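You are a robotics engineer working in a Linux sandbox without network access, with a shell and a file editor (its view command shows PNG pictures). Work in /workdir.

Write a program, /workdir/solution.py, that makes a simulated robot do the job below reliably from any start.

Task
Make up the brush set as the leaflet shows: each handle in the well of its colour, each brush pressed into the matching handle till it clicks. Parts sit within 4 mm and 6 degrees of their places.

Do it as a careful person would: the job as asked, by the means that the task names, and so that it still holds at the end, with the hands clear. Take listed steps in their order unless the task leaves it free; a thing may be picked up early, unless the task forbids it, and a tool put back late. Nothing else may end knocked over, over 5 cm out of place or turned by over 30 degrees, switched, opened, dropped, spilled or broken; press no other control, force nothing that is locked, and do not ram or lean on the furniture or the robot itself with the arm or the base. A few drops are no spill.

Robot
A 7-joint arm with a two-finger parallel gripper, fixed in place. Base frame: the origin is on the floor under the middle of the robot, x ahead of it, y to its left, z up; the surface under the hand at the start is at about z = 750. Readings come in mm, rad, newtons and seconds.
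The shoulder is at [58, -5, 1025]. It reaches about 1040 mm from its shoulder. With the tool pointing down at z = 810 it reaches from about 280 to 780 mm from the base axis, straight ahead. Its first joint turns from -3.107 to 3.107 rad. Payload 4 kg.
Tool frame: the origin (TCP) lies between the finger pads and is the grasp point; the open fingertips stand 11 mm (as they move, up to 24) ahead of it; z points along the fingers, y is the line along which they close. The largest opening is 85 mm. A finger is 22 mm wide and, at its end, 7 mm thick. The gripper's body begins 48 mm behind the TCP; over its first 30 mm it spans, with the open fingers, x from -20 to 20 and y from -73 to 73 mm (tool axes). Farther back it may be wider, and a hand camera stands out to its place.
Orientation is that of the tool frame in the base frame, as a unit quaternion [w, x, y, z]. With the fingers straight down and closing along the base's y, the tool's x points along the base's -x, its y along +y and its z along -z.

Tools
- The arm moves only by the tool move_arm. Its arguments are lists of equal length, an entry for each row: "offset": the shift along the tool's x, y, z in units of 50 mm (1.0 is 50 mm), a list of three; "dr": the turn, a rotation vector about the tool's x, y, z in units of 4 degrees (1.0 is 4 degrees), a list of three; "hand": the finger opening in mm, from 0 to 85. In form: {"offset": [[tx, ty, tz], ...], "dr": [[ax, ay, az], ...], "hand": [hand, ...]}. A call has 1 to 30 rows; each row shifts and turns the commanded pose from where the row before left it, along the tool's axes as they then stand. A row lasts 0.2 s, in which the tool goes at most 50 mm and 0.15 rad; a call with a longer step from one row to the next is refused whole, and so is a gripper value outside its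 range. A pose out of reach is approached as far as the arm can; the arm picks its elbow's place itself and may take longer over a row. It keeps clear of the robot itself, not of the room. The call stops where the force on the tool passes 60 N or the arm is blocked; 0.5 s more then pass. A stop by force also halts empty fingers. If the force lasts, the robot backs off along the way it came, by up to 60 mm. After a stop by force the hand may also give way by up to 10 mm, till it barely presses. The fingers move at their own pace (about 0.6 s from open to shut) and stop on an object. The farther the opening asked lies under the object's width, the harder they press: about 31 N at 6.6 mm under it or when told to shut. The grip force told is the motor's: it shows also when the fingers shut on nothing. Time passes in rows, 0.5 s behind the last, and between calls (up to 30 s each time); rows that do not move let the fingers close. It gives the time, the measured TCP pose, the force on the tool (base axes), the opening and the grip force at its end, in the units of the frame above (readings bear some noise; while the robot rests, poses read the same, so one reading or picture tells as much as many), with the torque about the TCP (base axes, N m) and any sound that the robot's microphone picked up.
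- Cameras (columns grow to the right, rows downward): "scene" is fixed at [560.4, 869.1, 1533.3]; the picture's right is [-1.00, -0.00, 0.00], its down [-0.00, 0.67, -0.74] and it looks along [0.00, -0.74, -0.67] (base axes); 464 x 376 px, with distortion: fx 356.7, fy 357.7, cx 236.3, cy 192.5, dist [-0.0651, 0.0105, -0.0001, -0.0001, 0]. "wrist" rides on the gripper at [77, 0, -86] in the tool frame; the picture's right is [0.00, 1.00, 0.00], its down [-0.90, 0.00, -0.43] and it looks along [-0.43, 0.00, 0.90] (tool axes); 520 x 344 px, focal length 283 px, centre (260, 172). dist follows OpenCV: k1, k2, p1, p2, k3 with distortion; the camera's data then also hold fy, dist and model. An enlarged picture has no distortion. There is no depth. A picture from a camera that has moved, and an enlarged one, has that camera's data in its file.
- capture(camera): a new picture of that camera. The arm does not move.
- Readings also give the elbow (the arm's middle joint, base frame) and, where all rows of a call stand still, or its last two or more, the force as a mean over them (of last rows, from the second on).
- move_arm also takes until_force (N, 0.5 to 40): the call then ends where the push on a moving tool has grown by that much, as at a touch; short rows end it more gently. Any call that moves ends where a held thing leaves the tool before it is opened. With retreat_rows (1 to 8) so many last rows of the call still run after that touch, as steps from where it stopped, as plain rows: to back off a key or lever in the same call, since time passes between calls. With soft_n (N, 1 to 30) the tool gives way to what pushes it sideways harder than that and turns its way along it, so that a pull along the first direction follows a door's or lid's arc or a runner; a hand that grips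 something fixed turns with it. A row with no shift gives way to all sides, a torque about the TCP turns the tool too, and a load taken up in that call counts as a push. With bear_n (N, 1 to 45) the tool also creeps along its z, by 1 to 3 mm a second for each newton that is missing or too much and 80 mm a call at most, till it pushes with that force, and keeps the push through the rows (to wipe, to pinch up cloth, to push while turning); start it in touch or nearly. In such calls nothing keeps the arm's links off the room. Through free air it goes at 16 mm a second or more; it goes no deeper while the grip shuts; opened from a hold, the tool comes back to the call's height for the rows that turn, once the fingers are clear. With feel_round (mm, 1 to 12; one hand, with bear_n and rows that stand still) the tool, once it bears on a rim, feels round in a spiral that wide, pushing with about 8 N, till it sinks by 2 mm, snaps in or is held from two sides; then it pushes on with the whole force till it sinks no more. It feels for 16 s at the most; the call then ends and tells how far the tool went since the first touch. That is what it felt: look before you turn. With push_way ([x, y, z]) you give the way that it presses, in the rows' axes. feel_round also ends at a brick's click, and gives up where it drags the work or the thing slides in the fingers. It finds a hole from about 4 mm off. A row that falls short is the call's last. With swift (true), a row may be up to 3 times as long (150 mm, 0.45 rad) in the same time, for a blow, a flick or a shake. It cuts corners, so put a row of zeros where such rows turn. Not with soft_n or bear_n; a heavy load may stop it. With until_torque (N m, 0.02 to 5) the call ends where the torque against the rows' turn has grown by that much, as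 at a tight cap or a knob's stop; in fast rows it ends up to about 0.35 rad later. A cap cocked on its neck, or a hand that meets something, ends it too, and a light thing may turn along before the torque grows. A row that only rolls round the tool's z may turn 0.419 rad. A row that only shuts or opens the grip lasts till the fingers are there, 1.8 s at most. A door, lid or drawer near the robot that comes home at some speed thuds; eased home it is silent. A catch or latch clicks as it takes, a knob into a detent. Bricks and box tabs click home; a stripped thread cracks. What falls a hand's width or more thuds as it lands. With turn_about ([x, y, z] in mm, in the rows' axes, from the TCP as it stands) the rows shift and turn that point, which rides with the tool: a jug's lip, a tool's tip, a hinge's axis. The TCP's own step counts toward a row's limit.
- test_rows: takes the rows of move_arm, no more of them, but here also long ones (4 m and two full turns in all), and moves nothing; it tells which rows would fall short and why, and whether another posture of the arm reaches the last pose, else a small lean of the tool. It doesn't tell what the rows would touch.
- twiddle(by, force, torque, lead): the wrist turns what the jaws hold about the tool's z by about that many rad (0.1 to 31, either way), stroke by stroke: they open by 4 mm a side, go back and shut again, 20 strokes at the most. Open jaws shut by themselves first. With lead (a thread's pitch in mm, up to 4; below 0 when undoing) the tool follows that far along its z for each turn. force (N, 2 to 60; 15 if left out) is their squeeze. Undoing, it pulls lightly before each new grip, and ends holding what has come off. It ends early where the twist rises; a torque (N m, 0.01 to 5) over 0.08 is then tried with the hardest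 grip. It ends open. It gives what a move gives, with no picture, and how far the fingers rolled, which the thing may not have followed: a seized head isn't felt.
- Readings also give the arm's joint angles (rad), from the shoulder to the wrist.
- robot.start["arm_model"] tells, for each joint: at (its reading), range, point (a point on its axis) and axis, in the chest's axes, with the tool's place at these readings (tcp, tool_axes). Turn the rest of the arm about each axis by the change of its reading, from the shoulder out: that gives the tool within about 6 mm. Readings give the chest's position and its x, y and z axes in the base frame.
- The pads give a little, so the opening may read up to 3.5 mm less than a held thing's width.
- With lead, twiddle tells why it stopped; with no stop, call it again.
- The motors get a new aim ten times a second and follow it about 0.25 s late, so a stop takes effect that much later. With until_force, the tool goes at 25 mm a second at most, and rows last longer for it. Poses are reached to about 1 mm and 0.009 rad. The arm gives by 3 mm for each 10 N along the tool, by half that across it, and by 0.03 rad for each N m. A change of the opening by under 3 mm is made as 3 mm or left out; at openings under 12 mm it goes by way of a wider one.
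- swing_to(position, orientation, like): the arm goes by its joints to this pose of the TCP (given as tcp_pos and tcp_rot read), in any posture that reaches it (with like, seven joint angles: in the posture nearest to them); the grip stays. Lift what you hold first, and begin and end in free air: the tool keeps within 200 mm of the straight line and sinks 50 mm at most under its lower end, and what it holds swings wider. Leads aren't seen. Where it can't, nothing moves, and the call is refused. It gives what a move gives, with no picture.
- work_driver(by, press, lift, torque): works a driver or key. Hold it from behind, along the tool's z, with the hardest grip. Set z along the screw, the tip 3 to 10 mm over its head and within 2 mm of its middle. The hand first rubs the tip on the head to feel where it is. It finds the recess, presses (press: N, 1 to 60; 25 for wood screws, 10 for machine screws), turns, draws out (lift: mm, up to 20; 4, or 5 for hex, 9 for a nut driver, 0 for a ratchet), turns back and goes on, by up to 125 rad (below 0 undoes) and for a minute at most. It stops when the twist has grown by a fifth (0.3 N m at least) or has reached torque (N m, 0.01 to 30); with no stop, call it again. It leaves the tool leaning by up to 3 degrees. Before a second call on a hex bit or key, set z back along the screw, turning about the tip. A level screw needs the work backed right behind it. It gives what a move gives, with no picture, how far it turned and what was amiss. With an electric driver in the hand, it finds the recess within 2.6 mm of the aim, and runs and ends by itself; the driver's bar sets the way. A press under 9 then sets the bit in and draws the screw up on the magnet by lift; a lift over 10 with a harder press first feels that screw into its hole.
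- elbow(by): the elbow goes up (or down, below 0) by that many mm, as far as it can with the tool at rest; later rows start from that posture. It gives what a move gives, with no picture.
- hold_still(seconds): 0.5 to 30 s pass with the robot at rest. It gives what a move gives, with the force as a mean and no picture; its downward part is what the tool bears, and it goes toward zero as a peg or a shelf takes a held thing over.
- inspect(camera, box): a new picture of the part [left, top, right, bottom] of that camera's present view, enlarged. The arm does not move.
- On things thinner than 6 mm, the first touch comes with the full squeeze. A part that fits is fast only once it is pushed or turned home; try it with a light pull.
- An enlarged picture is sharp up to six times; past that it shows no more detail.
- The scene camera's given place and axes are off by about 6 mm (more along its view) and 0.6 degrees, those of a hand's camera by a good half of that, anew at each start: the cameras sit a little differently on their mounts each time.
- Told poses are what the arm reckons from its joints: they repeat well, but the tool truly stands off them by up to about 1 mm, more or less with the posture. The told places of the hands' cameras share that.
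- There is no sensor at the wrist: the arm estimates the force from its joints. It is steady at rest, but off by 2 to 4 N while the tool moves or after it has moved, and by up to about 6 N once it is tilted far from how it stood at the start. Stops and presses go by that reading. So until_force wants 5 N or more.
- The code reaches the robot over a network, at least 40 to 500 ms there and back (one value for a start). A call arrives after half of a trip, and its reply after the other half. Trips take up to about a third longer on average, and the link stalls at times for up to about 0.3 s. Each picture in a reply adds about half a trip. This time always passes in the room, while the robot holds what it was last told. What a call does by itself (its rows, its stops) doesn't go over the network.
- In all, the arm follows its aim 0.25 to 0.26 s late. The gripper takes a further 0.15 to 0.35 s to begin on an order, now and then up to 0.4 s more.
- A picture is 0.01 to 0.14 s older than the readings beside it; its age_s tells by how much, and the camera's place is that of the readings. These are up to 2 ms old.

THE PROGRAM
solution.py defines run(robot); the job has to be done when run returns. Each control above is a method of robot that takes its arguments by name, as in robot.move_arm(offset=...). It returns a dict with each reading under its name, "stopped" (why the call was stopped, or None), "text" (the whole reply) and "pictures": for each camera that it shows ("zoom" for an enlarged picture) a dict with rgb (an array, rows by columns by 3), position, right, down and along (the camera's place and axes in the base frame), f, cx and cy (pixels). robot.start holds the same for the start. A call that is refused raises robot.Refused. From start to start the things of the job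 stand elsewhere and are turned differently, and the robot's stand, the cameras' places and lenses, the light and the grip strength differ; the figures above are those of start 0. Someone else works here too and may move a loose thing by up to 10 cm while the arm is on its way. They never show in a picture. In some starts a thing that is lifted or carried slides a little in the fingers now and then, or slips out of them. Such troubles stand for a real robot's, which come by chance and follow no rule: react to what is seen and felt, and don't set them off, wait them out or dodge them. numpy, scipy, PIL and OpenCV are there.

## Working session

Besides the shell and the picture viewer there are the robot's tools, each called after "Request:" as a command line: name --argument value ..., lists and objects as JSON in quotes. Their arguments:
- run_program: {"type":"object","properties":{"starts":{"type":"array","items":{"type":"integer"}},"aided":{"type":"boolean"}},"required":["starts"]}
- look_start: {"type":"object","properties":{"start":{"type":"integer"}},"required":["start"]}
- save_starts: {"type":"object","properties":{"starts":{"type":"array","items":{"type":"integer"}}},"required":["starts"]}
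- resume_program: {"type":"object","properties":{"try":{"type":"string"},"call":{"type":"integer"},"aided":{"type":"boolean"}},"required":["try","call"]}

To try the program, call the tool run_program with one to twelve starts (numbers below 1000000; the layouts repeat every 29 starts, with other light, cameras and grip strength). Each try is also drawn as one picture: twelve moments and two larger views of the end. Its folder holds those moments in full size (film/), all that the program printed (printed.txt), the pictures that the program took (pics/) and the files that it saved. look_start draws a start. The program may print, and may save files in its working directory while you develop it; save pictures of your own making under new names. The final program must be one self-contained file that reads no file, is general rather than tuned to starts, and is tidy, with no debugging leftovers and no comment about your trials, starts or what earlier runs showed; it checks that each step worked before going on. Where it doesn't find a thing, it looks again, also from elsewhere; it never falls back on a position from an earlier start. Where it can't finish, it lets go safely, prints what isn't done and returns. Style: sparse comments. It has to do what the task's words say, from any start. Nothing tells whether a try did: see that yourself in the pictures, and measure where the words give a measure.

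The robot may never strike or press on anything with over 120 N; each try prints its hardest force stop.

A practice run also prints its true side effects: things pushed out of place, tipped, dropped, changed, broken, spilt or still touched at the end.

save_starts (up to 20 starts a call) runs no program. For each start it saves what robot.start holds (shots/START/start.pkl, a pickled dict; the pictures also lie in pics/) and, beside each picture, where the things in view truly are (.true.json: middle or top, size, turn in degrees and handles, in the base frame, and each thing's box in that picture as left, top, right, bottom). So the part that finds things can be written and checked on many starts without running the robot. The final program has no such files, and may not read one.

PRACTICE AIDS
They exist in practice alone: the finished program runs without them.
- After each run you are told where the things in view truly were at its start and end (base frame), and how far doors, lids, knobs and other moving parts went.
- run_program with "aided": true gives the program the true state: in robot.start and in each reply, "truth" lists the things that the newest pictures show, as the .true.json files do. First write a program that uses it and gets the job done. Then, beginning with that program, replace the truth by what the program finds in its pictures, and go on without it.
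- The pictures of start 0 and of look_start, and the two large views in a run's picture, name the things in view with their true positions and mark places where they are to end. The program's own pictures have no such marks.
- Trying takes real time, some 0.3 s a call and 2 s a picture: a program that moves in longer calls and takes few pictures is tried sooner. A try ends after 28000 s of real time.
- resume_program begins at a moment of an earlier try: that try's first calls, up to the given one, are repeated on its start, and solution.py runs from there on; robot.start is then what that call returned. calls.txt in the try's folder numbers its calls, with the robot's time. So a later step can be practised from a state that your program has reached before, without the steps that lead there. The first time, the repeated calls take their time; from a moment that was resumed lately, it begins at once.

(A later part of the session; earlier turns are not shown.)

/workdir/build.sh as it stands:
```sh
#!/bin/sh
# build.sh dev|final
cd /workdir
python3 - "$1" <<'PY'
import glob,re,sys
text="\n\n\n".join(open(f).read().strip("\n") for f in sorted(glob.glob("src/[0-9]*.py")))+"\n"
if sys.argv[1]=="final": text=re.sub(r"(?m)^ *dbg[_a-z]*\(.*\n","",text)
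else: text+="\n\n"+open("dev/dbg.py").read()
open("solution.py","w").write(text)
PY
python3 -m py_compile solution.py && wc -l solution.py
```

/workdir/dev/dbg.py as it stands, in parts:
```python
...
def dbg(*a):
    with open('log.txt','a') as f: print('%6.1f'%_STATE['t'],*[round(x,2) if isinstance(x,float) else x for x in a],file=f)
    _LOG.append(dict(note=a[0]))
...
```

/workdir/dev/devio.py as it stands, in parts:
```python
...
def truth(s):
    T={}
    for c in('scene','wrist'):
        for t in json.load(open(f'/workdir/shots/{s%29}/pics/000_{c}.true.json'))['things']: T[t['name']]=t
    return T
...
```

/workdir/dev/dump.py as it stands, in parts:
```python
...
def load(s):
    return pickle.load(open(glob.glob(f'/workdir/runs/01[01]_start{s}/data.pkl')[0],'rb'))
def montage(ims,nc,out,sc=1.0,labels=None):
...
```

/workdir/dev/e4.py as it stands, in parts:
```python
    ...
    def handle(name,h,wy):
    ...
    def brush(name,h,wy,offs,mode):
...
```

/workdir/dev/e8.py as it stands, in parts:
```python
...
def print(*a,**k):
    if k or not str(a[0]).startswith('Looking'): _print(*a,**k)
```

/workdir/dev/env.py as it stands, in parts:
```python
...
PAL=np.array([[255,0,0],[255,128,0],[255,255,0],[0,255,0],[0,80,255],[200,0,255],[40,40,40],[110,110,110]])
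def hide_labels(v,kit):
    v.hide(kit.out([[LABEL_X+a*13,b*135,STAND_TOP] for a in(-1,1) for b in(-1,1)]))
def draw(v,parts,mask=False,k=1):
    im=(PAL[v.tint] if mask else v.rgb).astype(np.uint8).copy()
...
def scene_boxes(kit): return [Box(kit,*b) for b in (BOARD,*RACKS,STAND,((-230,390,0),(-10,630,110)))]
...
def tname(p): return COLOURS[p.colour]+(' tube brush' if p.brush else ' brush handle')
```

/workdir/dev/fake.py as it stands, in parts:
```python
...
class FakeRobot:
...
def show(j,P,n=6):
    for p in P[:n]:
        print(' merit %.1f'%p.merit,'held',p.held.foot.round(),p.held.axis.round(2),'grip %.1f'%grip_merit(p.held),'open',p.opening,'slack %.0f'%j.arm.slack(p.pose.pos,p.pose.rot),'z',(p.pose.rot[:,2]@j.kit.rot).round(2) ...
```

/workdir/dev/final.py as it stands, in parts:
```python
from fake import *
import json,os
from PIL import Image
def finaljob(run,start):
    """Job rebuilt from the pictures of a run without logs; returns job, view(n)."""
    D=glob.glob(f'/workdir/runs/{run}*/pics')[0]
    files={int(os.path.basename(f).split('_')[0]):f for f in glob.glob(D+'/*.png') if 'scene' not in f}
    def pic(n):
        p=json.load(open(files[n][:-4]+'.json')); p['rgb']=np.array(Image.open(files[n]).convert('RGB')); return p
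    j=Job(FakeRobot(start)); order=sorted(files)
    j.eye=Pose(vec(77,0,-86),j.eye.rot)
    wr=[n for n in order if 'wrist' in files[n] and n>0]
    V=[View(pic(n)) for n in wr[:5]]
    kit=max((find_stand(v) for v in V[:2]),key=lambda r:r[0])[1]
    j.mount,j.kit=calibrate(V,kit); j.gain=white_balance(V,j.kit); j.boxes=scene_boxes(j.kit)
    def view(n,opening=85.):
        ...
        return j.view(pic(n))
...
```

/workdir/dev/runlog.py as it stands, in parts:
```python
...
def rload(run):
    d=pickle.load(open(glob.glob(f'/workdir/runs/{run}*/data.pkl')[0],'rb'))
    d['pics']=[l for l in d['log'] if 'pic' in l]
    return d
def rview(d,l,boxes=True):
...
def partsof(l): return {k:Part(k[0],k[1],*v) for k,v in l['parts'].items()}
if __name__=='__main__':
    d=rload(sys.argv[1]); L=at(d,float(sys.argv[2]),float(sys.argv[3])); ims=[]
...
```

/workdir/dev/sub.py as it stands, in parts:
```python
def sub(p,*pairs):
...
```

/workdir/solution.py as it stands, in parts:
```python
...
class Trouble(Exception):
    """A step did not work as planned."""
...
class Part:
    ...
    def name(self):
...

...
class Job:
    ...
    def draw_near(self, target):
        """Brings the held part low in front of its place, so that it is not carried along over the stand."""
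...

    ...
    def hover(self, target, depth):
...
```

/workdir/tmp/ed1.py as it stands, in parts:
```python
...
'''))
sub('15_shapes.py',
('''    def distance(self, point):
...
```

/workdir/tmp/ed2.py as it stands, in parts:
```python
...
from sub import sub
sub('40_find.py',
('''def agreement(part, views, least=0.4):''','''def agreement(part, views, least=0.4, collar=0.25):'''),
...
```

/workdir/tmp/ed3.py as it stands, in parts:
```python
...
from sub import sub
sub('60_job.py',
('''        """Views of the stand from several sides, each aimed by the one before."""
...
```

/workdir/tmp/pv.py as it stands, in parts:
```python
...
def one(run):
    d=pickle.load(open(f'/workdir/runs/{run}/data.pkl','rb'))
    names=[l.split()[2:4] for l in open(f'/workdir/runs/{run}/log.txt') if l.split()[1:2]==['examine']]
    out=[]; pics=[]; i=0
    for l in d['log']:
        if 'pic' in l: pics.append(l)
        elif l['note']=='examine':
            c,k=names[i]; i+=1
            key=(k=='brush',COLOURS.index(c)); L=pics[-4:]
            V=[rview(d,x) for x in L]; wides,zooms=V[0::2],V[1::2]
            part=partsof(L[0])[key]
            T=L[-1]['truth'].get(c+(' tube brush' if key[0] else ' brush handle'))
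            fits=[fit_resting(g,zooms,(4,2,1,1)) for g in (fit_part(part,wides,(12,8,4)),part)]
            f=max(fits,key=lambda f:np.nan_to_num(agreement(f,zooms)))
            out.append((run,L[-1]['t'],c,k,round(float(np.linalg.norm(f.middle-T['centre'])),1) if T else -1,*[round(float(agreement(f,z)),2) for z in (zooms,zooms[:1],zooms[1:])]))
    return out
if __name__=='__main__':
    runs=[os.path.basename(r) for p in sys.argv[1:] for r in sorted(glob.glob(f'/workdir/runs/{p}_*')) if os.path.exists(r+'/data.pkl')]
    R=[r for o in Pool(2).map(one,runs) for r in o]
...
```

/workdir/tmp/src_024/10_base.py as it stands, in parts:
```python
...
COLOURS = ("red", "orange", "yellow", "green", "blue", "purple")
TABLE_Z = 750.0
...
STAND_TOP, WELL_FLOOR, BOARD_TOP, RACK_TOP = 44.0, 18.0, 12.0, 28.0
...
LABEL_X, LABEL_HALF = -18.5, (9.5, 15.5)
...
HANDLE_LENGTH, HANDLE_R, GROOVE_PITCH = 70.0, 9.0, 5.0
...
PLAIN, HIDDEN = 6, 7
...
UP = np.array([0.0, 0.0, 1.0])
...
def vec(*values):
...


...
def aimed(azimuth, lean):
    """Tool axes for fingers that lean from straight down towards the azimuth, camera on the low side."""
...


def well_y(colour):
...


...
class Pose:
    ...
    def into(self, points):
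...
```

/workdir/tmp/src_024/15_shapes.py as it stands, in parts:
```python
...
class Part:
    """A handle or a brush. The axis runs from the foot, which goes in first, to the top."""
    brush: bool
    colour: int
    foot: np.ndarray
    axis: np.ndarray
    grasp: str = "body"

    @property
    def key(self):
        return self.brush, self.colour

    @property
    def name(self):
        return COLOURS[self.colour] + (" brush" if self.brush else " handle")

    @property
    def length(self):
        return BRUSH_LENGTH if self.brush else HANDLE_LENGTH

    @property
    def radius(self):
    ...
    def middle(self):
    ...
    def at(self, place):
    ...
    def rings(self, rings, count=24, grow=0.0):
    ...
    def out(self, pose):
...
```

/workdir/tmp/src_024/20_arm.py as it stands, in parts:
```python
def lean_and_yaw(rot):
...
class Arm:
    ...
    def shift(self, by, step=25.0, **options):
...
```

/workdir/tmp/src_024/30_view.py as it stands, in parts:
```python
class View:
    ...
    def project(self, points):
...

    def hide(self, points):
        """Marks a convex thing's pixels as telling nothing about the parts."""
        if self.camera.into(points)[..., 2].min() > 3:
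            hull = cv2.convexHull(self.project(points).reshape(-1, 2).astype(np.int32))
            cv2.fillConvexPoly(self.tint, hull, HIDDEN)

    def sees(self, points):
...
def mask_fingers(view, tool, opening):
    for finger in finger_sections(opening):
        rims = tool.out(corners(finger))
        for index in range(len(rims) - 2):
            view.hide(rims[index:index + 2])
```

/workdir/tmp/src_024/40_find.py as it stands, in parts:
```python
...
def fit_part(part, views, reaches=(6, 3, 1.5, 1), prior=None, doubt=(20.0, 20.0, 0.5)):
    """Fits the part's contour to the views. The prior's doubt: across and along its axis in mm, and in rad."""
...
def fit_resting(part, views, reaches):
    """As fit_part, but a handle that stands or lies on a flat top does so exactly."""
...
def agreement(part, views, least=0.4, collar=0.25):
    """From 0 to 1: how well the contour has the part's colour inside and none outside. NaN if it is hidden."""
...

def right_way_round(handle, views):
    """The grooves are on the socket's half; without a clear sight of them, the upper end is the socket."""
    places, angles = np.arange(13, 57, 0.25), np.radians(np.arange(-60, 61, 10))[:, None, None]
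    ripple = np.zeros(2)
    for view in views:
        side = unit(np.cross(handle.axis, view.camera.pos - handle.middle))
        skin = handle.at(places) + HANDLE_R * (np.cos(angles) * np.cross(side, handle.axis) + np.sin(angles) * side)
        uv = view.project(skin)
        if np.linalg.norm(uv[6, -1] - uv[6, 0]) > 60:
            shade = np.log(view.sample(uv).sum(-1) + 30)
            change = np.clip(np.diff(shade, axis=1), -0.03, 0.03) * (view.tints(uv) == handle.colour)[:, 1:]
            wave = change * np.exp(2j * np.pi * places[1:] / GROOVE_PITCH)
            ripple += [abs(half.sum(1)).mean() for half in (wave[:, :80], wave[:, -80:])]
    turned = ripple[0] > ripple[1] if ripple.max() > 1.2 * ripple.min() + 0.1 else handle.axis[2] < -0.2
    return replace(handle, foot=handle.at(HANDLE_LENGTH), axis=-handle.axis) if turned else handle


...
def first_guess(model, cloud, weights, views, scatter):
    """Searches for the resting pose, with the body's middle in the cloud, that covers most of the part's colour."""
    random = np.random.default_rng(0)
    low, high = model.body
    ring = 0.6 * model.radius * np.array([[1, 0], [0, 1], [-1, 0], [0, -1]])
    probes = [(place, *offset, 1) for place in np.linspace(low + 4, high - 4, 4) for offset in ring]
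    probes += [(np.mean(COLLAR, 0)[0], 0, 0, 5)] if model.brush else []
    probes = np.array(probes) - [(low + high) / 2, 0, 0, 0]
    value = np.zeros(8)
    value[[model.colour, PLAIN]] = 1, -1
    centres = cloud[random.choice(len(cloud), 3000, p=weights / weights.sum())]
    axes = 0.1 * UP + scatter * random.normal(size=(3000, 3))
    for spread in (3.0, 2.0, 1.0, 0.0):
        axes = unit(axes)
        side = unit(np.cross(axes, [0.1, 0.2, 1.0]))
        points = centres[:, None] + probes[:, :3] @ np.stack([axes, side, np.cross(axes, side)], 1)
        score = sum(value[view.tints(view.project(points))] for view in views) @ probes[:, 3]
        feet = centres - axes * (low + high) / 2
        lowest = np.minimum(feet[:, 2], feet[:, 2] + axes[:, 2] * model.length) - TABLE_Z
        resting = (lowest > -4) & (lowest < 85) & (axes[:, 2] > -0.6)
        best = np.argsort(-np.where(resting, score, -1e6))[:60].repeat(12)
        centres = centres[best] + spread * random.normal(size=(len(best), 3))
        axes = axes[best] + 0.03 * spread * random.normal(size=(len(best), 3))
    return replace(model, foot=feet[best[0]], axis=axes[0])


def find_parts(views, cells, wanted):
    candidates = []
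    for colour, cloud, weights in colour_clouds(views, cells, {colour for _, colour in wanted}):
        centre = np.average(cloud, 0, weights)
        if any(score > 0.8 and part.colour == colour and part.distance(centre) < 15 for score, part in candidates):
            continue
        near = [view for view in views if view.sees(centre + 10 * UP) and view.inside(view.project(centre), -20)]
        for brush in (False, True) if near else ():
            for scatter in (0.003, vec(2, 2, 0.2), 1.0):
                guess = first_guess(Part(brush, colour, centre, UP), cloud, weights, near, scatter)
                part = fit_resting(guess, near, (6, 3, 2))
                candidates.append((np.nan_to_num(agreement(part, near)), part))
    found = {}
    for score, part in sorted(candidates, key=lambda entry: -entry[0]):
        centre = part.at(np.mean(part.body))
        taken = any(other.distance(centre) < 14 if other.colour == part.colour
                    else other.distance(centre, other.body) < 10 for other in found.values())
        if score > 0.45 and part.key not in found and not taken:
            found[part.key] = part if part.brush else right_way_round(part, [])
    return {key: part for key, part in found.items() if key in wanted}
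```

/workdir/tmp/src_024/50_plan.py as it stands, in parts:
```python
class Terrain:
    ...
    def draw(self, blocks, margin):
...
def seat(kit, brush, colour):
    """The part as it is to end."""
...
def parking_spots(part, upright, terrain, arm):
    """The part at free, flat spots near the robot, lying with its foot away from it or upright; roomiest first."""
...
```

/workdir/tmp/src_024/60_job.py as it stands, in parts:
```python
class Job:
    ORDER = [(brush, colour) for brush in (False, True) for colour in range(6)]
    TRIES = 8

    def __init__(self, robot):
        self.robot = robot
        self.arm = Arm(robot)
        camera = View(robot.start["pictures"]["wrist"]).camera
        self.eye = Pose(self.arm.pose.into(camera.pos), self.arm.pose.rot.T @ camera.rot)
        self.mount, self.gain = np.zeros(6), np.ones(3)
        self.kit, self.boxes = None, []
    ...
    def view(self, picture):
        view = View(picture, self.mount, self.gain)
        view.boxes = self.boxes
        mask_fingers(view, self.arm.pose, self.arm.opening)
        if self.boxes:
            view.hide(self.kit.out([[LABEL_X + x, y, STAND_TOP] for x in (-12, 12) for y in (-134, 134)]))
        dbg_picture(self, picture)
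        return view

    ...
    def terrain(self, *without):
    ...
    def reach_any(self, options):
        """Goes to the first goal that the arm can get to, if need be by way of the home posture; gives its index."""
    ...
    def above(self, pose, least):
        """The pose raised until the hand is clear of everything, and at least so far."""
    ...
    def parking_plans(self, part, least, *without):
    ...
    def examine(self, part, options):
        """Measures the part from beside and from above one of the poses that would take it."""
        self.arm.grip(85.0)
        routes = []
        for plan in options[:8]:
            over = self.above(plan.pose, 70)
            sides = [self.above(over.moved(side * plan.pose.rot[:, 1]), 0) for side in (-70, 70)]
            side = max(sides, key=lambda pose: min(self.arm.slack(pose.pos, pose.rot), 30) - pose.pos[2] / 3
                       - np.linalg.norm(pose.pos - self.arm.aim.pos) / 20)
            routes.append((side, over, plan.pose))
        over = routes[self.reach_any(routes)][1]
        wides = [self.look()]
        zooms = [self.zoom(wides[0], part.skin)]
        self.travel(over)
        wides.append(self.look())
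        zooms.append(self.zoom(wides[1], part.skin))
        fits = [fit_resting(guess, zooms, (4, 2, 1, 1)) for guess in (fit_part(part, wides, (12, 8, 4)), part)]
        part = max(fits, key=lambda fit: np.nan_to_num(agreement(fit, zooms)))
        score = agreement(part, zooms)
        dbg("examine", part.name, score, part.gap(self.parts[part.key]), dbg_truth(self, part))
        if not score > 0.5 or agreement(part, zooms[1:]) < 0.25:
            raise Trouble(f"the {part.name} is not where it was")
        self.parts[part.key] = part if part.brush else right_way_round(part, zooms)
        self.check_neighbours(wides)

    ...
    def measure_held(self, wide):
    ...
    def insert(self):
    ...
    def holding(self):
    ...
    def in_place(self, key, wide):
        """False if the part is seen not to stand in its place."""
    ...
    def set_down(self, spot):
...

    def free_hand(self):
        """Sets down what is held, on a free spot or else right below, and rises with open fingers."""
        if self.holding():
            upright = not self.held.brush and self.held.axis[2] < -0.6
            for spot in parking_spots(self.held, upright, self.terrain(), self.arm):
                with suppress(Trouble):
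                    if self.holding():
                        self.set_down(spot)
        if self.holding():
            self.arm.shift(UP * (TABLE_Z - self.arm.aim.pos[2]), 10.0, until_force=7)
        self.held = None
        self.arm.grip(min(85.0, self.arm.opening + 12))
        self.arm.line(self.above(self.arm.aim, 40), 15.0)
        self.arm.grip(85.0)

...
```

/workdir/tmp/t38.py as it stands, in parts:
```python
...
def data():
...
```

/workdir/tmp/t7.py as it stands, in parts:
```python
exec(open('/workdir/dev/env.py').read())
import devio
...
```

View /workdir/tmp/m.png

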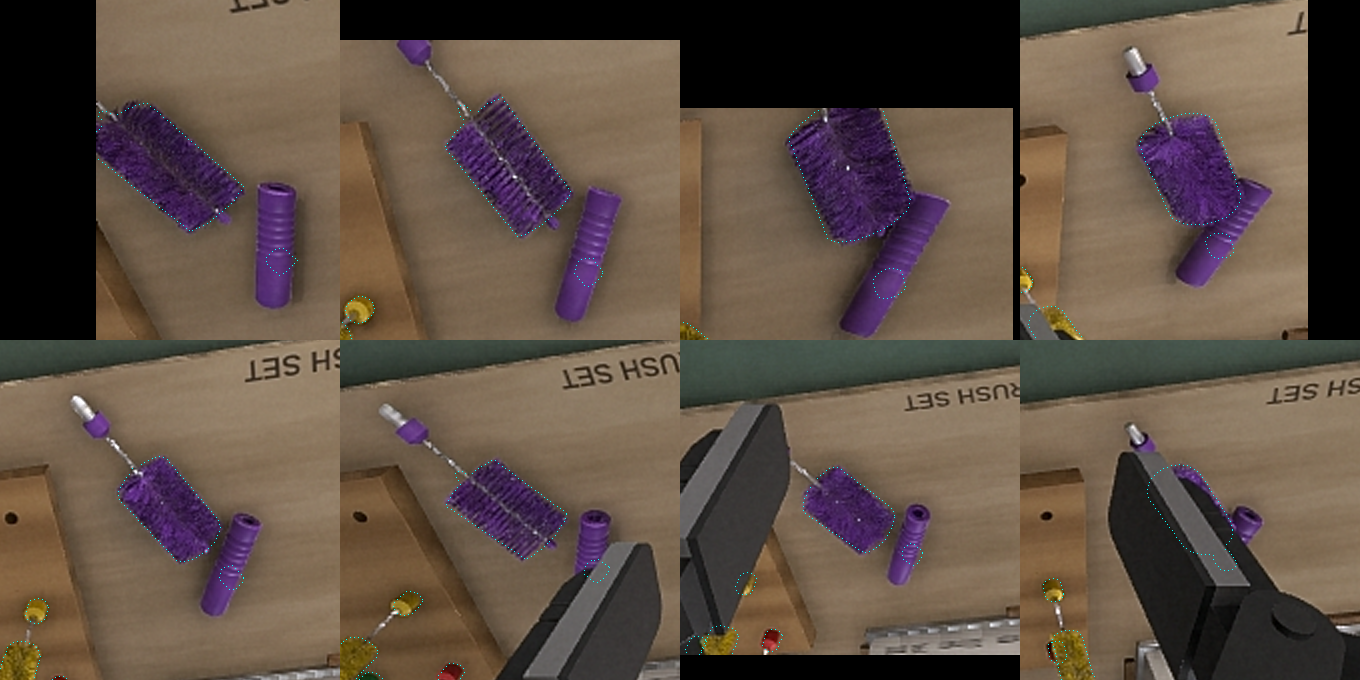

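```bash
cd /workdir && python3 - <<'EOF'
import sys; sys.path.insert(0,'dev')
from sub import sub
sub('15_shapes.py',("""    @property
    def pieces(self):""","""    @property
    def end_for_end(self):
        return replace(self, foot=self.at(sum(self.body)), axis=-self.axis)

    @property
    def pieces(self):"""))
sub('40_find.py',('''def right_way_round(handle, views):
    """The grooves are on the socket's half; without a clear sight of them, the upper end is the socket."""
''','''def by_collar(brush, views):
    """The brush the right way round: its bristles look the same from both ends."""
    other = fit_part(brush.end_for_end, views, (6, 3, 2))
    return other if agreement(other, views) > agreement(brush, views) + 0.08 else brush


def by_grooves(handle, views):
    """The handle the right way round: the socket is at the grooved end or, with no clear sight, at the upper one."""
'''),("""    return replace(handle, foot=handle.at(HANDLE_LENGTH), axis=-handle.axis) if turned else handle
""","""    return handle.end_for_end if turned else handle
"""),("part if part.brush else right_way_round(part, [])","by_collar(part, views) if part.brush else by_grooves(part, [])"))
sub('60_job.py',("part if part.brush else right_way_round(part, zooms)","by_collar(part, wides) if part.brush else by_grooves(part, zooms)"),
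('''    def free_hand(self):
        """Sets down what is held, on a free spot or else right below, and rises with open fingers."""
        if self.holding():
            upright = not self.held.brush and self.held.axis[2] < -0.6
            for spot in parking_spots(self.held, upright, self.terrain(), self.arm):
                with suppress(Trouble):
                    if self.holding():
                        self.set_down(spot)
        if self.holding():
            self.arm.shift(UP * (TABLE_Z - self.arm.aim.pos[2]), 10.0, until_force=7)
        self.held = None
''','''    def unload(self):
        """Sets the held part on a free spot. If the hold won't let it rest there, it is lowered till it touches."""
        upright = not self.held.brush and self.held.axis[2] < -0.6
        spots = parking_spots(self.held, upright, self.terrain(), self.arm)
        for spot in spots:
            with suppress(Trouble):
                if self.holding():
                    self.set_down(spot)
        if self.holding():
            rot = aimed(lean_and_yaw(self.arm.aim.rot)[1], 0)
            with suppress(Trouble):
                self.reach_any([[self.above(Pose(spot.middle - rot @ self.held.middle, rot), 60)] for spot in spots])
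        if self.holding():
            self.arm.shift(UP * (TABLE_Z - self.arm.aim.pos[2]), 10.0, until_force=7)

    def free_hand(self):
        if self.holding():
            self.unload()
        self.held = None
'''))
EOF
grep -rn right_way_round src
cat > tmp/f235b.py <<'EOF'
import sys; sys.path.insert(0,'/workdir/dev')
from final import *
j,view,wr=finaljob('024_start235',235)
cells=j.kit.out(np.moveaxis(np.mgrid[-520:115:5,-560:480:5,4:135:5],0,-1))
def survey(a,b,seated):
    V=[view(n) for n in wr if a<=n<=b]
    for v,k in product(V,seated):
        p=seat(j.kit,*k); v.hide(p.rings([(0,p.radius),(p.length,p.radius)],grow=3))
    F=find_parts(V,cells,[k for k in j.ORDER if k not in seated])
    print(a,len(V),[(p.name,p.middle.round().tolist(),p.axis.round(2).tolist(),round(float(agreement(p,V)),2)) for p in F.values() if p.colour==5]); return F
survey(632,690,j.ORDER[:5])
p=Part(True,5,*pickle.load(open('/workdir/tmp/p235.pkl','rb')))
W=[view(937),view(941)]; Z=[view(938),view(942)]
fits=[fit_resting(g,Z,(4,2,1,1)) for g in (fit_part(p,W,(12,8,4)),p)]; f=max(fits,key=lambda f:np.nan_to_num(agreement(f,Z)))
q=by_collar(f,W); print('examine',f.axis.round(2),agreement(f,Z),agreement(f,W),'->',q.middle.round(),q.axis.round(2),agreement(q,W))
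for a,b in ((979,1010),(1032,1063),(1032,1090),(1097,1128),(1146,1177)):
    F=survey(a,b,j.ORDER[:11])
    if F:
        j.parts={k:seat(j.kit,*k) for k in j.ORDER[:11]}|F; j.seated=set(j.ORDER[:11]); show(j,j.parking_plans(F[True,5],-np.inf),2)
EOF
python3 tmp/f235b.py
```

```text
632 20 [('purple handle', [591.0, 87.0, 770.0], [0.91, -0.42, -0.0], 0.94), ('purple brush', [520.0, 44.0, 780.0], [0.87, 0.49, -0.01], 0.92)]
examine [-0.85 -0.51  0.1 ] 0.6806986117330944 0.6874382019482735 -> [520.  44. 779.] [ 0.87  0.49 -0.01] 0.9450620078635193
979 11 [('purple brush', [738.0, 20.0, 768.0], [-0.87, -0.25, 0.43], 0.48)]
 merit -3.3 held [-87.   0.  72.] [ 0.87  0.   -0.5 ] grip 3.0 open 51.0 slack 67 z [-0.    0.52 -0.86] y [0.01 0.86 0.52]
 merit -3.5 held [87.  0. 72.] [-0.87  0.   -0.5 ] grip 3.0 open 51.0 slack 67 z [-0.    0.52 -0.86] y [-0.01 -0.86 -0.52]
1032 11 [('purple brush', [744.0, 8.0, 767.0], [-0.93, -0.01, 0.37], 0.49)]
1032 20 [('purple brush', [740.0, 7.0, 764.0], [-0.88, 0.03, 0.48], 0.45)]
1097 11 [('purple brush', [739.0, 18.0, 776.0], [-0.93, -0.21, 0.3], 0.49)]
 merit -3.4 held [-87.   0.  74.] [ 0.87  0.   -0.5 ] grip 2.3 open 51.0 slack 127 z [ 0.16  0.41 -0.9 ] y [-0.08  0.91  0.4 ]
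 merit -3.6 held [87.  0. 74.] [-0.87  0.   -0.5 ] grip 2.3 open 51.0 slack 127 z [ 0.16  0.41 -0.9 ] y [ 0.08 -0.91 -0.4 ]
1146 11 [('purple brush', [739.0, 10.0, 779.0], [-0.95, -0.01, 0.31], 0.48)]
 merit 0.6 held [-97.   0.  48.] [ 0.97  0.   -0.26] grip 2.4 open 51.0 slack 66 z [-0.04  0.33 -0.94] y [0.1  0.94 0.33]
 merit 0.4 held [-97.   0.  48.] [ 0.97  0.   -0.26] grip 2.4 open 51.0 slack 66 z [-0.03  0.41 -0.91] y [0.12 0.91 0.4 ]
```

```bash
cd /workdir && cat > tmp/pv2.py <<'EOF'
import sys,os; sys.path.insert(0,'/workdir/dev')
from runlog import *
from multiprocessing import Pool
def one(run):
    d=pickle.load(open(f'/workdir/runs/{run}/data.pkl','rb'))
    names=[l.split()[2:4] for l in open(f'/workdir/runs/{run}/log.txt') if l.split()[1:2]==['examine']]
    out=[]; pics=[]; i=0
    for l in d['log']:
        if 'pic' in l: pics.append(l)
        elif l['note']=='examine':
            c,k=names[i]; i+=1
            if k!='brush': continue
            key=(True,COLOURS.index(c)); L=pics[-4:]
            V=[rview(d,x) for x in L]; wides,zooms=V[0::2],V[1::2]
            part=partsof(L[0])[key]
            f=fit_resting(fit_part(part,wides,(12,8,4)),zooms,(4,2,1,1))
            o=fit_part(f.end_for_end,wides,(6,3,2))
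            out.append((round(float(agreement(o,wides)-agreement(f,wides)),2),run,L[-1]['t'],c,round(float(agreement(f,wides)),2),round(float(agreement(f,zooms)),2)))
    return out
if __name__=='__main__':
    runs=[os.path.basename(r) for p in sys.argv[1:] for r in sorted(glob.glob(f'/workdir/runs/{p}_*')) if os.path.exists(r+'/data.pkl')]
    R=[r for o in Pool(2).map(one,runs) for r in o]; G=sorted([r for r in R if r[0]==r[0]],reverse=True)
    print(len(R),len(G),np.percentile([r[0] for r in G],[5,50,95]))
    for r in G[:10]: print(*r)
EOF
OMP_NUM_THREADS=1 python3 tmp/pv2.py 014 016 017 020 021
```

```text
396 394 [-0.26 -0.24 -0.2 ]
-0.13 020_start83 393.1 red 0.85 0.87
-0.17 021_start110 401.8 red 0.88 0.89
-0.17 020_start64 401.3 red 0.88 0.88
-0.17 017_start35 385.2 red 0.89 0.9
-0.18 021_start72 438.3 yellow 0.87 0.94
-0.18 014_start25 342.9 red 0.9 0.9
-0.19 021_start109 494.4 green 0.9 0.93
-0.19 020_start77 580.5 green 0.88 0.93
-0.19 020_start58 390.3 red 0.91 0.91
-0.19 017_start11 553.6 green 0.91 0.93
```

```bash
cd /workdir; sed -i 's/ & (axes\[:, 2\] > -0.6)/ \& (axes[:, 2] > -0.93)/' src/40_find.py && grep -n "resting = " src/40_find.py && python3 tmp/f235b.py | tail -n +3 | cut -c1-150; cat > dev/surv.py <<'EOF'
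import sys,os; sys.path.insert(0,'/workdir/dev')
from runlog import *
from multiprocessing import Pool
def one(run):
    """Replays each survey of a logged run and compares with the truth."""
    d=pickle.load(open(f'/workdir/runs/{run}/data.pkl','rb')); kit=Pose(*d['kit'])
    counts=[int(l.split()[2]) for l in open(f'/workdir/runs/{run}/log.txt') if l.split()[1:2]==['survey']]
    cells=kit.out(np.moveaxis(np.mgrid[-520:115:5,-560:480:5,4:135:5],0,-1))
    out=[]; pics=[]; i=0
    for l in d['log']:
        if 'pic' in l: pics.append(l)
        elif l['note']=='survey':
            L=pics[-counts[i]:]; i+=1
            V=[rview(d,x) for x in L]; seated=partsof(L[-1]); T={}
            for x in L: T.update(x['truth'])
            for v,p in product(V,seated.values()): v.hide(p.rings([(0,p.radius),(p.length,p.radius)],grow=3))
            wanted=[k for k in Job.ORDER if k not in seated]
            F=find_parts(V,cells,wanted)
            for k in wanted:
                t=T.get(tname(Part(*k,UP,UP)))
                e=np.linalg.norm(F[k].middle-t['centre']) if k in F and t else -1 if k not in F else 0
                out.append((run,L[-1]['t'],len(L),Part(*k,UP,UP).name,round(float(e),1)))
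    return out
if __name__=='__main__':
    runs=[os.path.basename(r) for p in sys.argv[1:] for r in sorted(glob.glob(f'/workdir/runs/{p}_*')) if os.path.exists(r+'/data.pkl')]
    runs=[r for r in runs if pickle.load(open(f'/workdir/runs/{r}/data.pkl','rb'))['gain'].std()>0]
    R=[r for o in Pool(2).map(one,runs) for r in o]
    print(len(R))
    for r in R:
        if not 0<=r[4]<5: print(*r)
EOF
time OMP_NUM_THREADS=1 python3 dev/surv.py 017 020 021
```

```text
187:        resting = (lowest > -4) & (lowest < 85) & (axes[:, 2] > -0.93)
979 11 [('purple brush', [713.0, 20.0, 817.0], [-0.2, -0.32, -0.93], 0.94)]
 merit 4.2 held [70.  0. 11.] [-1.  0. -0.] grip 5.0 open 51.0 slack 123 z [ 0.33  0.87 -0.37] y [ 0.92 -0.38 -0.06]
 merit 4.0 held [70.  0. 16.] [-1.  0. -0.] grip 4.7 open 51.0 slack 180 z [ 0.49  0.79 -0.38] y [ 0.85 -0.53  0.  ]
1032 11 [('purple brush', [713.0, 20.0, 817.0], [-0.2, -0.32, -0.93], 0.95)]
 merit 4.2 held [70.  0. 11.] [-1.  0. -0.] grip 5.0 open 51.0 slack 123 z [ 0.33  0.87 -0.37] y [ 0.92 -0.38 -0.07]
 merit 4.0 held [70.  0. 16.] [-1.  0. -0.] grip 4.7 open 51.0 slack 179 z [ 0.49  0.79 -0.38] y [ 0.85 -0.53  0.  ]
1032 20 [('purple brush', [713.0, 19.0, 817.0], [-0.2, -0.32, -0.92], 0.93)]
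 merit 4.3 held [70.  0. 11.] [-1.  0. -0.] grip 5.0 open 51.0 slack 124 z [ 0.33  0.87 -0.38] y [ 0.92 -0.38 -0.07]
 merit 4.1 held [70.  0. 16.] [-1.  0. -0.] grip 4.7 open 51.0 slack 180 z [ 0.49  0.79 -0.38] y [ 0.85 -0.53  0.  ]
1097 11 [('purple brush', [713.0, 20.0, 818.0], [-0.2, -0.32, -0.93], 0.95)]
 merit 4.2 held [70.  0. 11.] [-1.  0. -0.] grip 5.0 open 51.0 slack 151 z [ 0.41  0.83 -0.38] y [ 0.89 -0.46 -0.03]
 merit 4.2 held [70.  0. 11.] [-1.  0. -0.] grip 5.0 open 51.0 slack 123 z [ 0.33  0.87 -0.37] y [ 0.92 -0.38 -0.07]
1146 11 [('purple brush', [713.0, 19.0, 818.0], [-0.2, -0.32, -0.93], 0.94)]
 merit 4.2 held [70.  0. 11.] [-1.  0. -0.] grip 5.0 open 51.0 slack 151 z [ 0.41  0.83 -0.37] y [ 0.89 -0.46 -0.03]
 merit 4.2 held [70.  0. 11.] [-1.  0. -0.] grip 5.0 open 51.0 slack 123 z [ 0.33  0.87 -0.37] y [ 0.92 -0.38 -0.07]
579
017_start42 523.8 20 yellow brush -1.0
017_start42 716.2 11 yellow brush -1.0
017_start42 950.5 20 yellow brush -1.0
021_start111 72.4 11 red brush 5.0
021_start86 524.9 20 orange handle 11.6
real	5m24.801s
user	9m3.338s
sys	0m7.827s
```

```bash
cd /workdir && python3 - <<'EOF'
import sys; sys.path.insert(0,'dev')
from sub import sub
sub('40_find.py',(" & (axes[:, 2] > -0.93)",""))
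sub('30_view.py',('''    def hide(self, points):
        """Marks a convex thing's pixels as telling nothing about the parts."""
        if self.camera.into(points)[..., 2].min() > 3:
            hull = cv2.convexHull(self.project(points).reshape(-1, 2).astype(np.int32))
            cv2.fillConvexPoly(self.tint, hull, HIDDEN)
''','''    def hide(self, points, colour=None):
        """Marks a convex thing's pixels, or those of one colour, as telling nothing about the parts."""
        if self.camera.into(points)[..., 2].min() > 3:
            hull = cv2.convexHull(self.project(points).reshape(-1, 2).astype(np.int32))
            marked = cv2.fillConvexPoly(self.tint.copy(), hull, HIDDEN)
            self.tint = marked if colour is None else np.where(self.tint == colour, marked, self.tint)
'''),('''            view.hide(rims[index:index + 2])
''','''            view.hide(rims[index:index + 2])


def mask_labels(view, kit):
    rim = vec([-1, -1], [-1, 1], [1, 1], [1, -1]) * np.add(LABEL_HALF, 3)
    for colour in range(6):
        view.hide(kit.out([[LABEL_X + x, well_y(colour) + y, STAND_TOP] for x, y in rim]), colour)
'''))
sub('60_job.py',("            view.hide(self.kit.out([[LABEL_X + x, y, STAND_TOP] for x in (-12, 12) for y in (-134, 134)]))\n","            mask_labels(view, self.kit)\n"),("TRIES = 8","TRIES = 12"))
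s=open('dev/env.py').read().replace("def hide_labels(v,kit):\n","def hide_labels(v,kit):\n    if not __import__('os').environ.get('OLDMASK'): return mask_labels(v,kit)\n"); open('dev/env.py','w').write(s)
EOF
cat > dev/heldreg.py <<'EOF'
"""Replays held / socket / confirm measurements of logged runs; OLDMASK=1 for the label strip."""
import sys,os; sys.path.insert(0,'/workdir/dev')
from fake import *
from multiprocessing import Pool
def one(run):
    d=pickle.load(open(f'/workdir/runs/{run}/data.pkl','rb')); kit=Pose(*d['kit'])
    j=Job(FakeRobot(0)); j.kit=kit; j.boxes=scene_boxes(kit); out=[]; pics=[]
    names=iter([l.split()[2:4] for l in open(f'/workdir/runs/{run}/log.txt') if l.split()[1:2]==['confirm']])
    for l in d['log']:
        if 'pic' in l: pics.append(l); continue
        if l['note'] not in('held','socket','confirm'): continue
        L=pics[-2:] if l['note']=='held' else pics[-1:]; x=L[0]
        Z=iter([rview(d,y) for y in L]); j.zoom=lambda *a:next(Z)
        j.arm.pose=Pose(x['tcp'],x['rot']); j.seated={(False,c) for c in range(6)}
        if l['note']=='confirm':
            c,k=next(names); out.append((run,x['t'],'confirm',c+k,float(j.in_place((k=='brush',COLOURS.index(c)),None)))); continue
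        j.held=Part(*x['held'][0],*x['held'][1:]); name=j.held.name
        if l['note']=='held':
            try: j.measure_held(None); p=j.held.out(j.arm.pose); v=np.r_[p.foot,p.middle]
            except Trouble: v=np.full(6,np.nan)
            t=x['truth'].get(tname(j.held)); out.append((run,x['t'],'held',name,v,t and np.array(t['centre'])))
        else:
            h=fit_part(seat(kit,False,j.held.colour),[next(Z)],(3,1.5,1,1),doubt=(0.8,1.3,0.01)); t=x['truth'].get(tname(h))
            out.append((run,x['t'],'socket',name,np.r_[h.at(70),h.middle],t and np.array(t['centre'])))
    return out
if __name__=='__main__':
    runs=[os.path.basename(r) for p in sys.argv[2:] for r in sorted(glob.glob(f'/workdir/runs/{p}_*')) if os.path.exists(r+'/data.pkl')]
    runs=[r for r in runs if pickle.load(open(f'/workdir/runs/{r}/data.pkl','rb'))['gain'].std()>0]
    pickle.dump([r for o in Pool(2).map(one,runs) for r in o],open(sys.argv[1],'wb'))
EOF
export OMP_NUM_THREADS=1; time OLDMASK=1 python3 dev/heldreg.py tmp/hr_old.pkl 020 021; python3 dev/heldreg.py tmp/hr_new.pkl 020 021; cat > tmp/hrc.py <<'EOF'
import pickle,numpy as np
A,B=(pickle.load(open(f'/workdir/tmp/hr_{k}.pkl','rb')) for k in('old','new'))
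for kind in('held','socket'):
    P=[(a,b) for a,b in zip(A,B) if a[2]==kind and a[5] is not None]
    for i,n in enumerate(('old','new')):
        e=np.array([p[i][4][3:]-p[i][5] for p in P]); print(kind,n,len(P),'xy err pct50/95/max',np.nanpercentile(np.hypot(e[:,0],e[:,1]),[50,95,100]).round(2),'z',np.nanpercentile(abs(e[:,2]),[50,95,100]).round(2),'nan',np.isnan(e[:,0]).sum())
    for a,b in P:
        if not np.linalg.norm(a[4][:3]-b[4][:3])<1.2: print('  ',a[:4],(b[4][:3]-a[4][:3]).round(1),(a[4][3:]-a[5]).round(1),(b[4][3:]-b[5]).round(1))
print('confirm fails',[a[:4] for a in A if a[2]=='confirm' and not a[4]],[a[:4] for a in B if a[2]=='confirm' and not a[4]])
EOF
python3 tmp/hrc.py
```

```text
held old 277 xy err pct50/95/max [0.91 1.92 2.34] z [0.72 2.04 3.15] nan 0
held new 277 xy err pct50/95/max [0.91 1.92 2.34] z [0.72 2.04 3.15] nan 0
socket old 138 xy err pct50/95/max [0.92 2.03 2.65] z [0.73 1.66 2.36] nan 0
socket new 138 xy err pct50/95/max [0.92 2.03 2.65] z [0.73 1.66 2.36] nan 0
confirm fails [] []
real	2m13.216s
user	4m9.735s
sys	0m1.939s
```

```bash
cd /workdir && time OMP_NUM_THREADS=1 python3 dev/surv.py 017 020 021
```

```text
579
017_start42 716.2 11 yellow brush -1.0
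021_start86 328.9 20 orange handle 10.6
021_start86 524.9 20 orange handle 11.7
real	5m16.656s
user	9m1.176s
sys	0m7.559s
```

```bash
cd /workdir; cat dev/e8.py; cat > dev/e9.py <<'EOF'
# stress: the first insertion of some parts is given up at the stand; one brush is mis-known end for end
_insert=Job.insert; _done=set()
def _ins(self):
    k=self.held.key
    if k not in _done and k in ((False,2),(True,1),(True,4),(True,5)):
        _done.add(k); t=seat(self.kit,*k); self.draw_near(t); self.hover(t,14 if k[0] else 26)
        dbg('DROP',*self.held.name.split(),self.kit.into(self.arm.pose.pos).round()); raise Trouble('given up on purpose')
    return _insert(self)
Job.insert=_ins
_survey=Job.survey
def _sur(self):
    _survey(self)
    for k in ((True,4),(True,5)):
        if k not in self.seated and k in self.parts and abs(self.parts[k].axis[2])<.3: self.parts[k]=self.parts[k].end_for_end
Job.survey=_sur
EOF
./build.sh dev; cat dev/e9.py >> solution.py
```

```text
# ---- stress test: every part is dropped once on its way
_dropped=set(); _travel=Job.travel
def _drop_travel(self,goal,then=()):
    if self.held and self.held.key not in _dropped:
        rng=np.random.default_rng(int(abs(self.arm.pose.pos.sum())*1000)%2**31)
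        for winding in self.arm.windings(goal):
            path=self.route(goal,winding,self.terrain(),25)
            if self.arm.can_follow(path+list(then)):
                _dropped.add(self.held.key); w=min(85,self.held.width+14)
                way=np.cumsum([np.linalg.norm(a.pos-b.pos)+8 for a,b in zip([self.arm.aim]+path,path)])
                n=int(np.searchsorted(way,rng.uniform(0,way[-1])))
                if n>20: self.arm.follow(path[:n-10]); path=path[n-10:]; n=10
                path=path[:n+4]; rows=self.arm.rows(path); n=max(0,n-1)
                rows['hand']=[0.]*n+[w]*(len(path)-n)
                self.arm.take(self.robot.move_arm(**rows)); self.arm.aim=self.arm.pose
                self.arm.grip(w); self.arm.shift(40*UP)
                dbg('DROP',self.held.name,self.kit.into(path[min(n+1,len(path)-1)].out(self.held.middle)).round())
                self.held=None
                raise Trouble('dropped on purpose')
    return _travel(self,goal,then)
Job.travel=_drop_travel
_print=print
def print(*a,**k):
    if k or not str(a[0]).startswith('Looking'): _print(*a,**k)
1548 solution.py
```

Request:
run_program --starts '[3,13,25]' --aided true

```text
start 3: the program ran to its end; ended at 1275 s after 940 calls; force stops 0; side effects: none; picture: runs/025_start3/film.png
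truly, at the start (base frame, mm): red brush handle middle [655.0, 522.0, 785.0], turned 45.0 degrees; orange brush handle middle [438.0, 354.0, 785.0], turned -131.0 degrees; yellow brush handle middle [561.0, 205.0, 797.0], turned -77.0 degrees; green brush handle middle [665.0, 93.0, 797.0], turned -24.0 degrees; blue brush handle middle [517.0, 502.0, 797.0], turned 156.0 degrees; purple brush handle middle [479.0, 501.0, 797.0], turned -85.0 degrees; red tube brush middle [665.0, -38.0, 824.0], turned 0.0 degrees; orange tube brush middle [535.0, -102.0, 824.0], turned 0.0 degrees; yellow tube brush middle [600.0, -38.0, 824.0], turned 0.0 degrees; green tube brush middle [665.0, -102.0, 824.0], turned 0.0 degrees; blue tube brush middle [654.0, -187.0, 767.0], turned -154.0 degrees; purple tube brush middle [522.0, 43.0, 780.0], turned -61.0 degrees; brush set kit board middle [635.0, 180.0, 764.0], turned -90.0 degrees; white brush stand middle [730.0, 180.0, 778.0], turned -90.0 degrees
truly, at the end (base frame, mm): red brush handle middle [739.0, 296.0, 803.0], turned 45.0 degrees; orange brush handle middle [738.0, 250.0, 803.0], turned -115.0 degrees; yellow brush handle middle [738.0, 202.0, 803.0], turned 2.0 degrees; green brush handle middle [737.0, 156.0, 803.0], turned -12.0 degrees; blue brush handle middle [738.0, 110.0, 803.0], turned -159.0 degrees; purple brush handle middle [738.0, 65.0, 803.0], turned -60.0 degrees; red tube brush middle [739.0, 296.0, 885.0], turned -49.0 degrees; orange tube brush middle [738.0, 250.0, 885.0], turned -52.0 degrees; yellow tube brush middle [738.0, 202.0, 885.0], turned 50.0 degrees; green tube brush middle [737.0, 156.0, 885.0], turned 5.0 degrees; blue tube brush middle [738.0, 110.0, 885.0], turned -135.0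 degrees; purple tube brush middle [738.0, 65.0, 885.0], turned -65.0 degrees; brush set kit board middle [635.0, 180.0, 764.0], turned -90.0 degrees; white brush stand middle [730.0, 180.0, 778.0], turned -90.0 degrees
Looking again: given up on purpose
Looking again: given up on purpose
Looking again: given up on purpose
Looking again: the blue brush does not show in the hand
Looking again: given up on purpose
The brush set is made up.

start 13: the program ran to its end; ended at 1872 s after 1381 calls; force stops 0; side effects: none; picture: runs/025_start13/film.png
truly, at the start (base frame, mm): red brush handle middle [592.0, 312.0, 797.0], turned -94.0 degrees; orange brush handle middle [761.0, 417.0, 797.0], turned 154.0 degrees; yellow brush handle middle [613.0, 163.0, 797.0], turned -99.0 degrees; green brush handle middle [663.0, 263.0, 797.0], turned 70.0 degrees; blue brush handle middle [658.0, 210.0, 797.0], turned 94.0 degrees; purple brush handle middle [593.0, 480.0, 785.0], turned -148.0 degrees; red tube brush middle [715.0, -88.0, 824.0], turned 0.0 degrees; orange tube brush middle [585.0, -152.0, 824.0], turned 0.0 degrees; yellow tube brush middle [650.0, -88.0, 824.0], turned 0.0 degrees; green tube brush middle [715.0, -152.0, 824.0], turned 0.0 degrees; blue tube brush middle [572.0, -32.0, 776.0], turned 96.0 degrees; purple tube brush middle [760.0, -220.0, 768.0], turned -78.0 degrees; brush set kit board middle [685.0, 130.0, 764.0], turned -90.0 degrees; white brush stand middle [780.0, 130.0, 778.0], turned -90.0 degrees
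truly, at the end (base frame, mm): red brush handle middle [788.0, 245.0, 803.0], turned -83.0 degrees; orange brush handle middle [788.0, 199.0, 803.0], turned 170.0 degrees; yellow brush handle middle [787.0, 152.0, 803.0], turned -37.0 degrees; green brush handle middle [788.0, 106.0, 803.0], turned 33.0 degrees; blue brush handle middle [787.0, 60.0, 803.0], turned 91.0 degrees; purple brush handle middle [787.0, 15.0, 803.0], turned -13.0 degrees; red tube brush middle [788.0, 245.0, 885.0], turned 15.0 degrees; orange tube brush middle [788.0, 199.0, 885.0], turned -49.0 degrees; yellow tube brush middle [787.0, 152.0, 885.0], turned 67.0 degrees; green tube brush middle [788.0, 106.0, 885.0], turned 9.0 degrees; blue tube brush middle [787.0, 60.0, 885.0], turned -76.0 degrees; purple tube brush middle [787.0, 15.0, 885.0], turned -112.0 degrees; brush set kit board middle [685.0, 130.0, 764.0], turned -90.0 degrees; white brush stand middle [780.0, 130.0, 778.0], turned -90.0 degrees
Looking again: given up on purpose
Looking again: stopped in row 20: the held thing left the tool; the commanded pose is now the measured one
Looking again: stopped in row 24: the held thing left the tool; the commanded pose is now the measured one
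Looking again: stopped in row 11: the held thing left the tool; the commanded pose is now the measured one
Looking again: stopped in row 3: the held thing left the tool; the commanded pose is now the measured one
Looking again: the blue brush does not show in the hand
Looking again: given up on purpose
Looking again: stopped in row 5: the held thing left the tool; the commanded pose is now the measured one
Looking again: stopped in row 5: the held thing left the tool; the commanded pose is now the measured one
The brush set is made up.

start 25: the program ran to its end; ended at 1211 s after 853 calls; force stops 0; side effects: none; picture: runs/025_start25/film.png
truly, at the start (base frame, mm): red brush handle middle [531.0, -447.0, 785.0], turned -80.0 degrees; orange brush handle middle [458.0, -464.0, 797.0], turned -17.0 degrees; yellow brush handle middle [609.0, -706.0, 797.0], turned 57.0 degrees; green brush handle middle [305.0, -556.0, 797.0], turned -139.0 degrees; blue brush handle middle [405.0, -603.0, 797.0], turned 26.0 degrees; purple brush handle middle [367.0, -442.0, 785.0], turned -150.0 degrees; red tube brush middle [62.0, -665.0, 824.0], turned -90.0 degrees; orange tube brush middle [-2.0, -535.0, 824.0], turned -90.0 degrees; yellow tube brush middle [62.0, -600.0, 824.0], turned -90.0 degrees; green tube brush middle [-2.0, -665.0, 824.0], turned -90.0 degrees; blue tube brush middle [158.0, -541.0, 777.0], turned -44.0 degrees; purple tube brush middle [-26.0, -394.0, 768.0], turned -83.0 degrees; brush set kit board middle [280.0, -635.0, 764.0], turned 180.0 degrees
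truly, at the end (base frame, mm): red brush handle middle [395.0, -737.0, 803.0], turned -49.0 degrees; orange brush handle middle [349.0, -737.0, 803.0], turned 10.0 degrees; yellow brush handle middle [302.0, -737.0, 803.0], turned 162.0 degrees; green brush handle middle [256.0, -737.0, 803.0], turned -140.0 degrees; blue brush handle middle [210.0, -737.0, 803.0], turned 27.0 degrees; purple brush handle middle [164.0, -737.0, 803.0], turned -156.0 degrees; red tube brush middle [395.0, -737.0, 885.0], turned -70.0 degrees; orange tube brush middle [349.0, -737.0, 885.0], turned -110.0 degrees; yellow tube brush middle [302.0, -737.0, 885.0], turned -45.0 degrees; green tube brush middle [256.0, -737.0, 885.0], turned -80.0 degrees; blue tube brush middle [210.0, -737.0, 885.0], turned -170.0 degrees; purple tube brush middle [164.0, -737.0, 885.0], turned -66.0 degrees; brush set kit board middle [280.0, -635.0, 764.0], turned 180.0 degrees
Looking again: given up on purpose
Looking again: given up on purpose
Looking again: given up on purpose
Looking again: the purple brush does not show in the hand
The brush set is made up.
```

```bash
cd /workdir && ./build.sh final; for s in 3 13 25; do grep -B6 "does not show" runs/025_start$s/log.txt | grep -E "examine|plan|TROUBLE" | cut -c1-120; done; cat > tmp/f25.py <<'EOF'
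import sys,os; sys.path.insert(0,'/workdir/dev')
from runlog import *
ims=[]
for run in ('025_start3','025_start13','025_start25'):
    d=pickle.load(open(f'/workdir/runs/{run}/data.pkl','rb'))
    names=iter([l.split() for l in open(f'/workdir/runs/{run}/log.txt') if l.split()[1:2]==['examine']]); pics=[]
    for l in d['log']:
        if 'pic' in l: pics.append(l)
        elif l['note']=='examine':
            w=next(names)
            if w[3]=='brush' and float(w[4])<0.78:
                L=pics[-4:]; V=[rview(d,x) for x in L]; W,Z=V[0::2],V[1::2]; p=partsof(L[0])[True,COLOURS.index(w[2])]
                f=max([fit_resting(g,Z,(4,2,1,1)) for g in (fit_part(p,W,(12,8,4)),p)],key=lambda f:np.nan_to_num(agreement(f,Z)))
                o=fit_part(f.end_for_end,W,(6,3,2)); print(run,w[0],w[2],round(agreement(f,W),2),round(agreement(o,W),2))
                if by_collar(f,W) is f: ims+=[draw(v,[f,o]) for v in W]
montage(ims[:8],4,'/workdir/tmp/m.png',0.72,['']*8)
EOF
python3 tmp/f25.py
```

```text
1488 solution.py
 844.0 TROUBLE given up on purpose
 924.6 examine blue brush 0.68 1.88 err [-26.3 -42.3   0.4] tilt 90/90
 928.6 plan blue brush 3.7 [54.  0. 61.] [-0.77  0.   -0.64] 45.0 body
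 948.4 TROUBLE the blue brush does not show in the hand
1132.7 examine blue brush 0.66 6.71 err [-50.1  -5.3   0.8] tilt 94/90
1137.2 plan blue brush 2.9 [61.  0. 51.] [-0.87  0.   -0.5 ] 45.0 body
1164.2 TROUBLE the blue brush does not show in the hand
1022.2 examine purple brush 0.69 10.84 err [48.3  6.3  1.4] tilt 98/90
1027.1 plan purple brush 4.7 [40.  0. 85.] [-0.5   0.   -0.87] 51.0 body
1051.4 TROUBLE the purple brush does not show in the hand
025_start3 806.0 blue 0.68 0.92
025_start3 924.6 blue 0.67 0.71
025_start3 1027.2 blue 0.68 0.94
025_start3 1098.5 purple 0.7 0.94
025_start3 1203.2 purple 0.68 0.95
025_start13 1132.7 blue 0.68 0.71
025_start13 1251.1 blue 0.68 0.95
025_start13 1316.6 purple 0.69 0.91
025_start13 1563.2 purple 0.69 0.94
025_start13 1666.2 purple 0.71 0.94
025_start13 1807.1 purple 0.69 0.95
025_start25 637.6 orange 0.75 0.7
025_start25 673.0 orange 0.77 0.68
025_start25 832.5 blue 0.68 0.93
025_start25 951.5 blue 0.69 0.94
025_start25 1022.2 purple 0.7 0.7
025_start25 1131.2 purple 0.68 0.95
```

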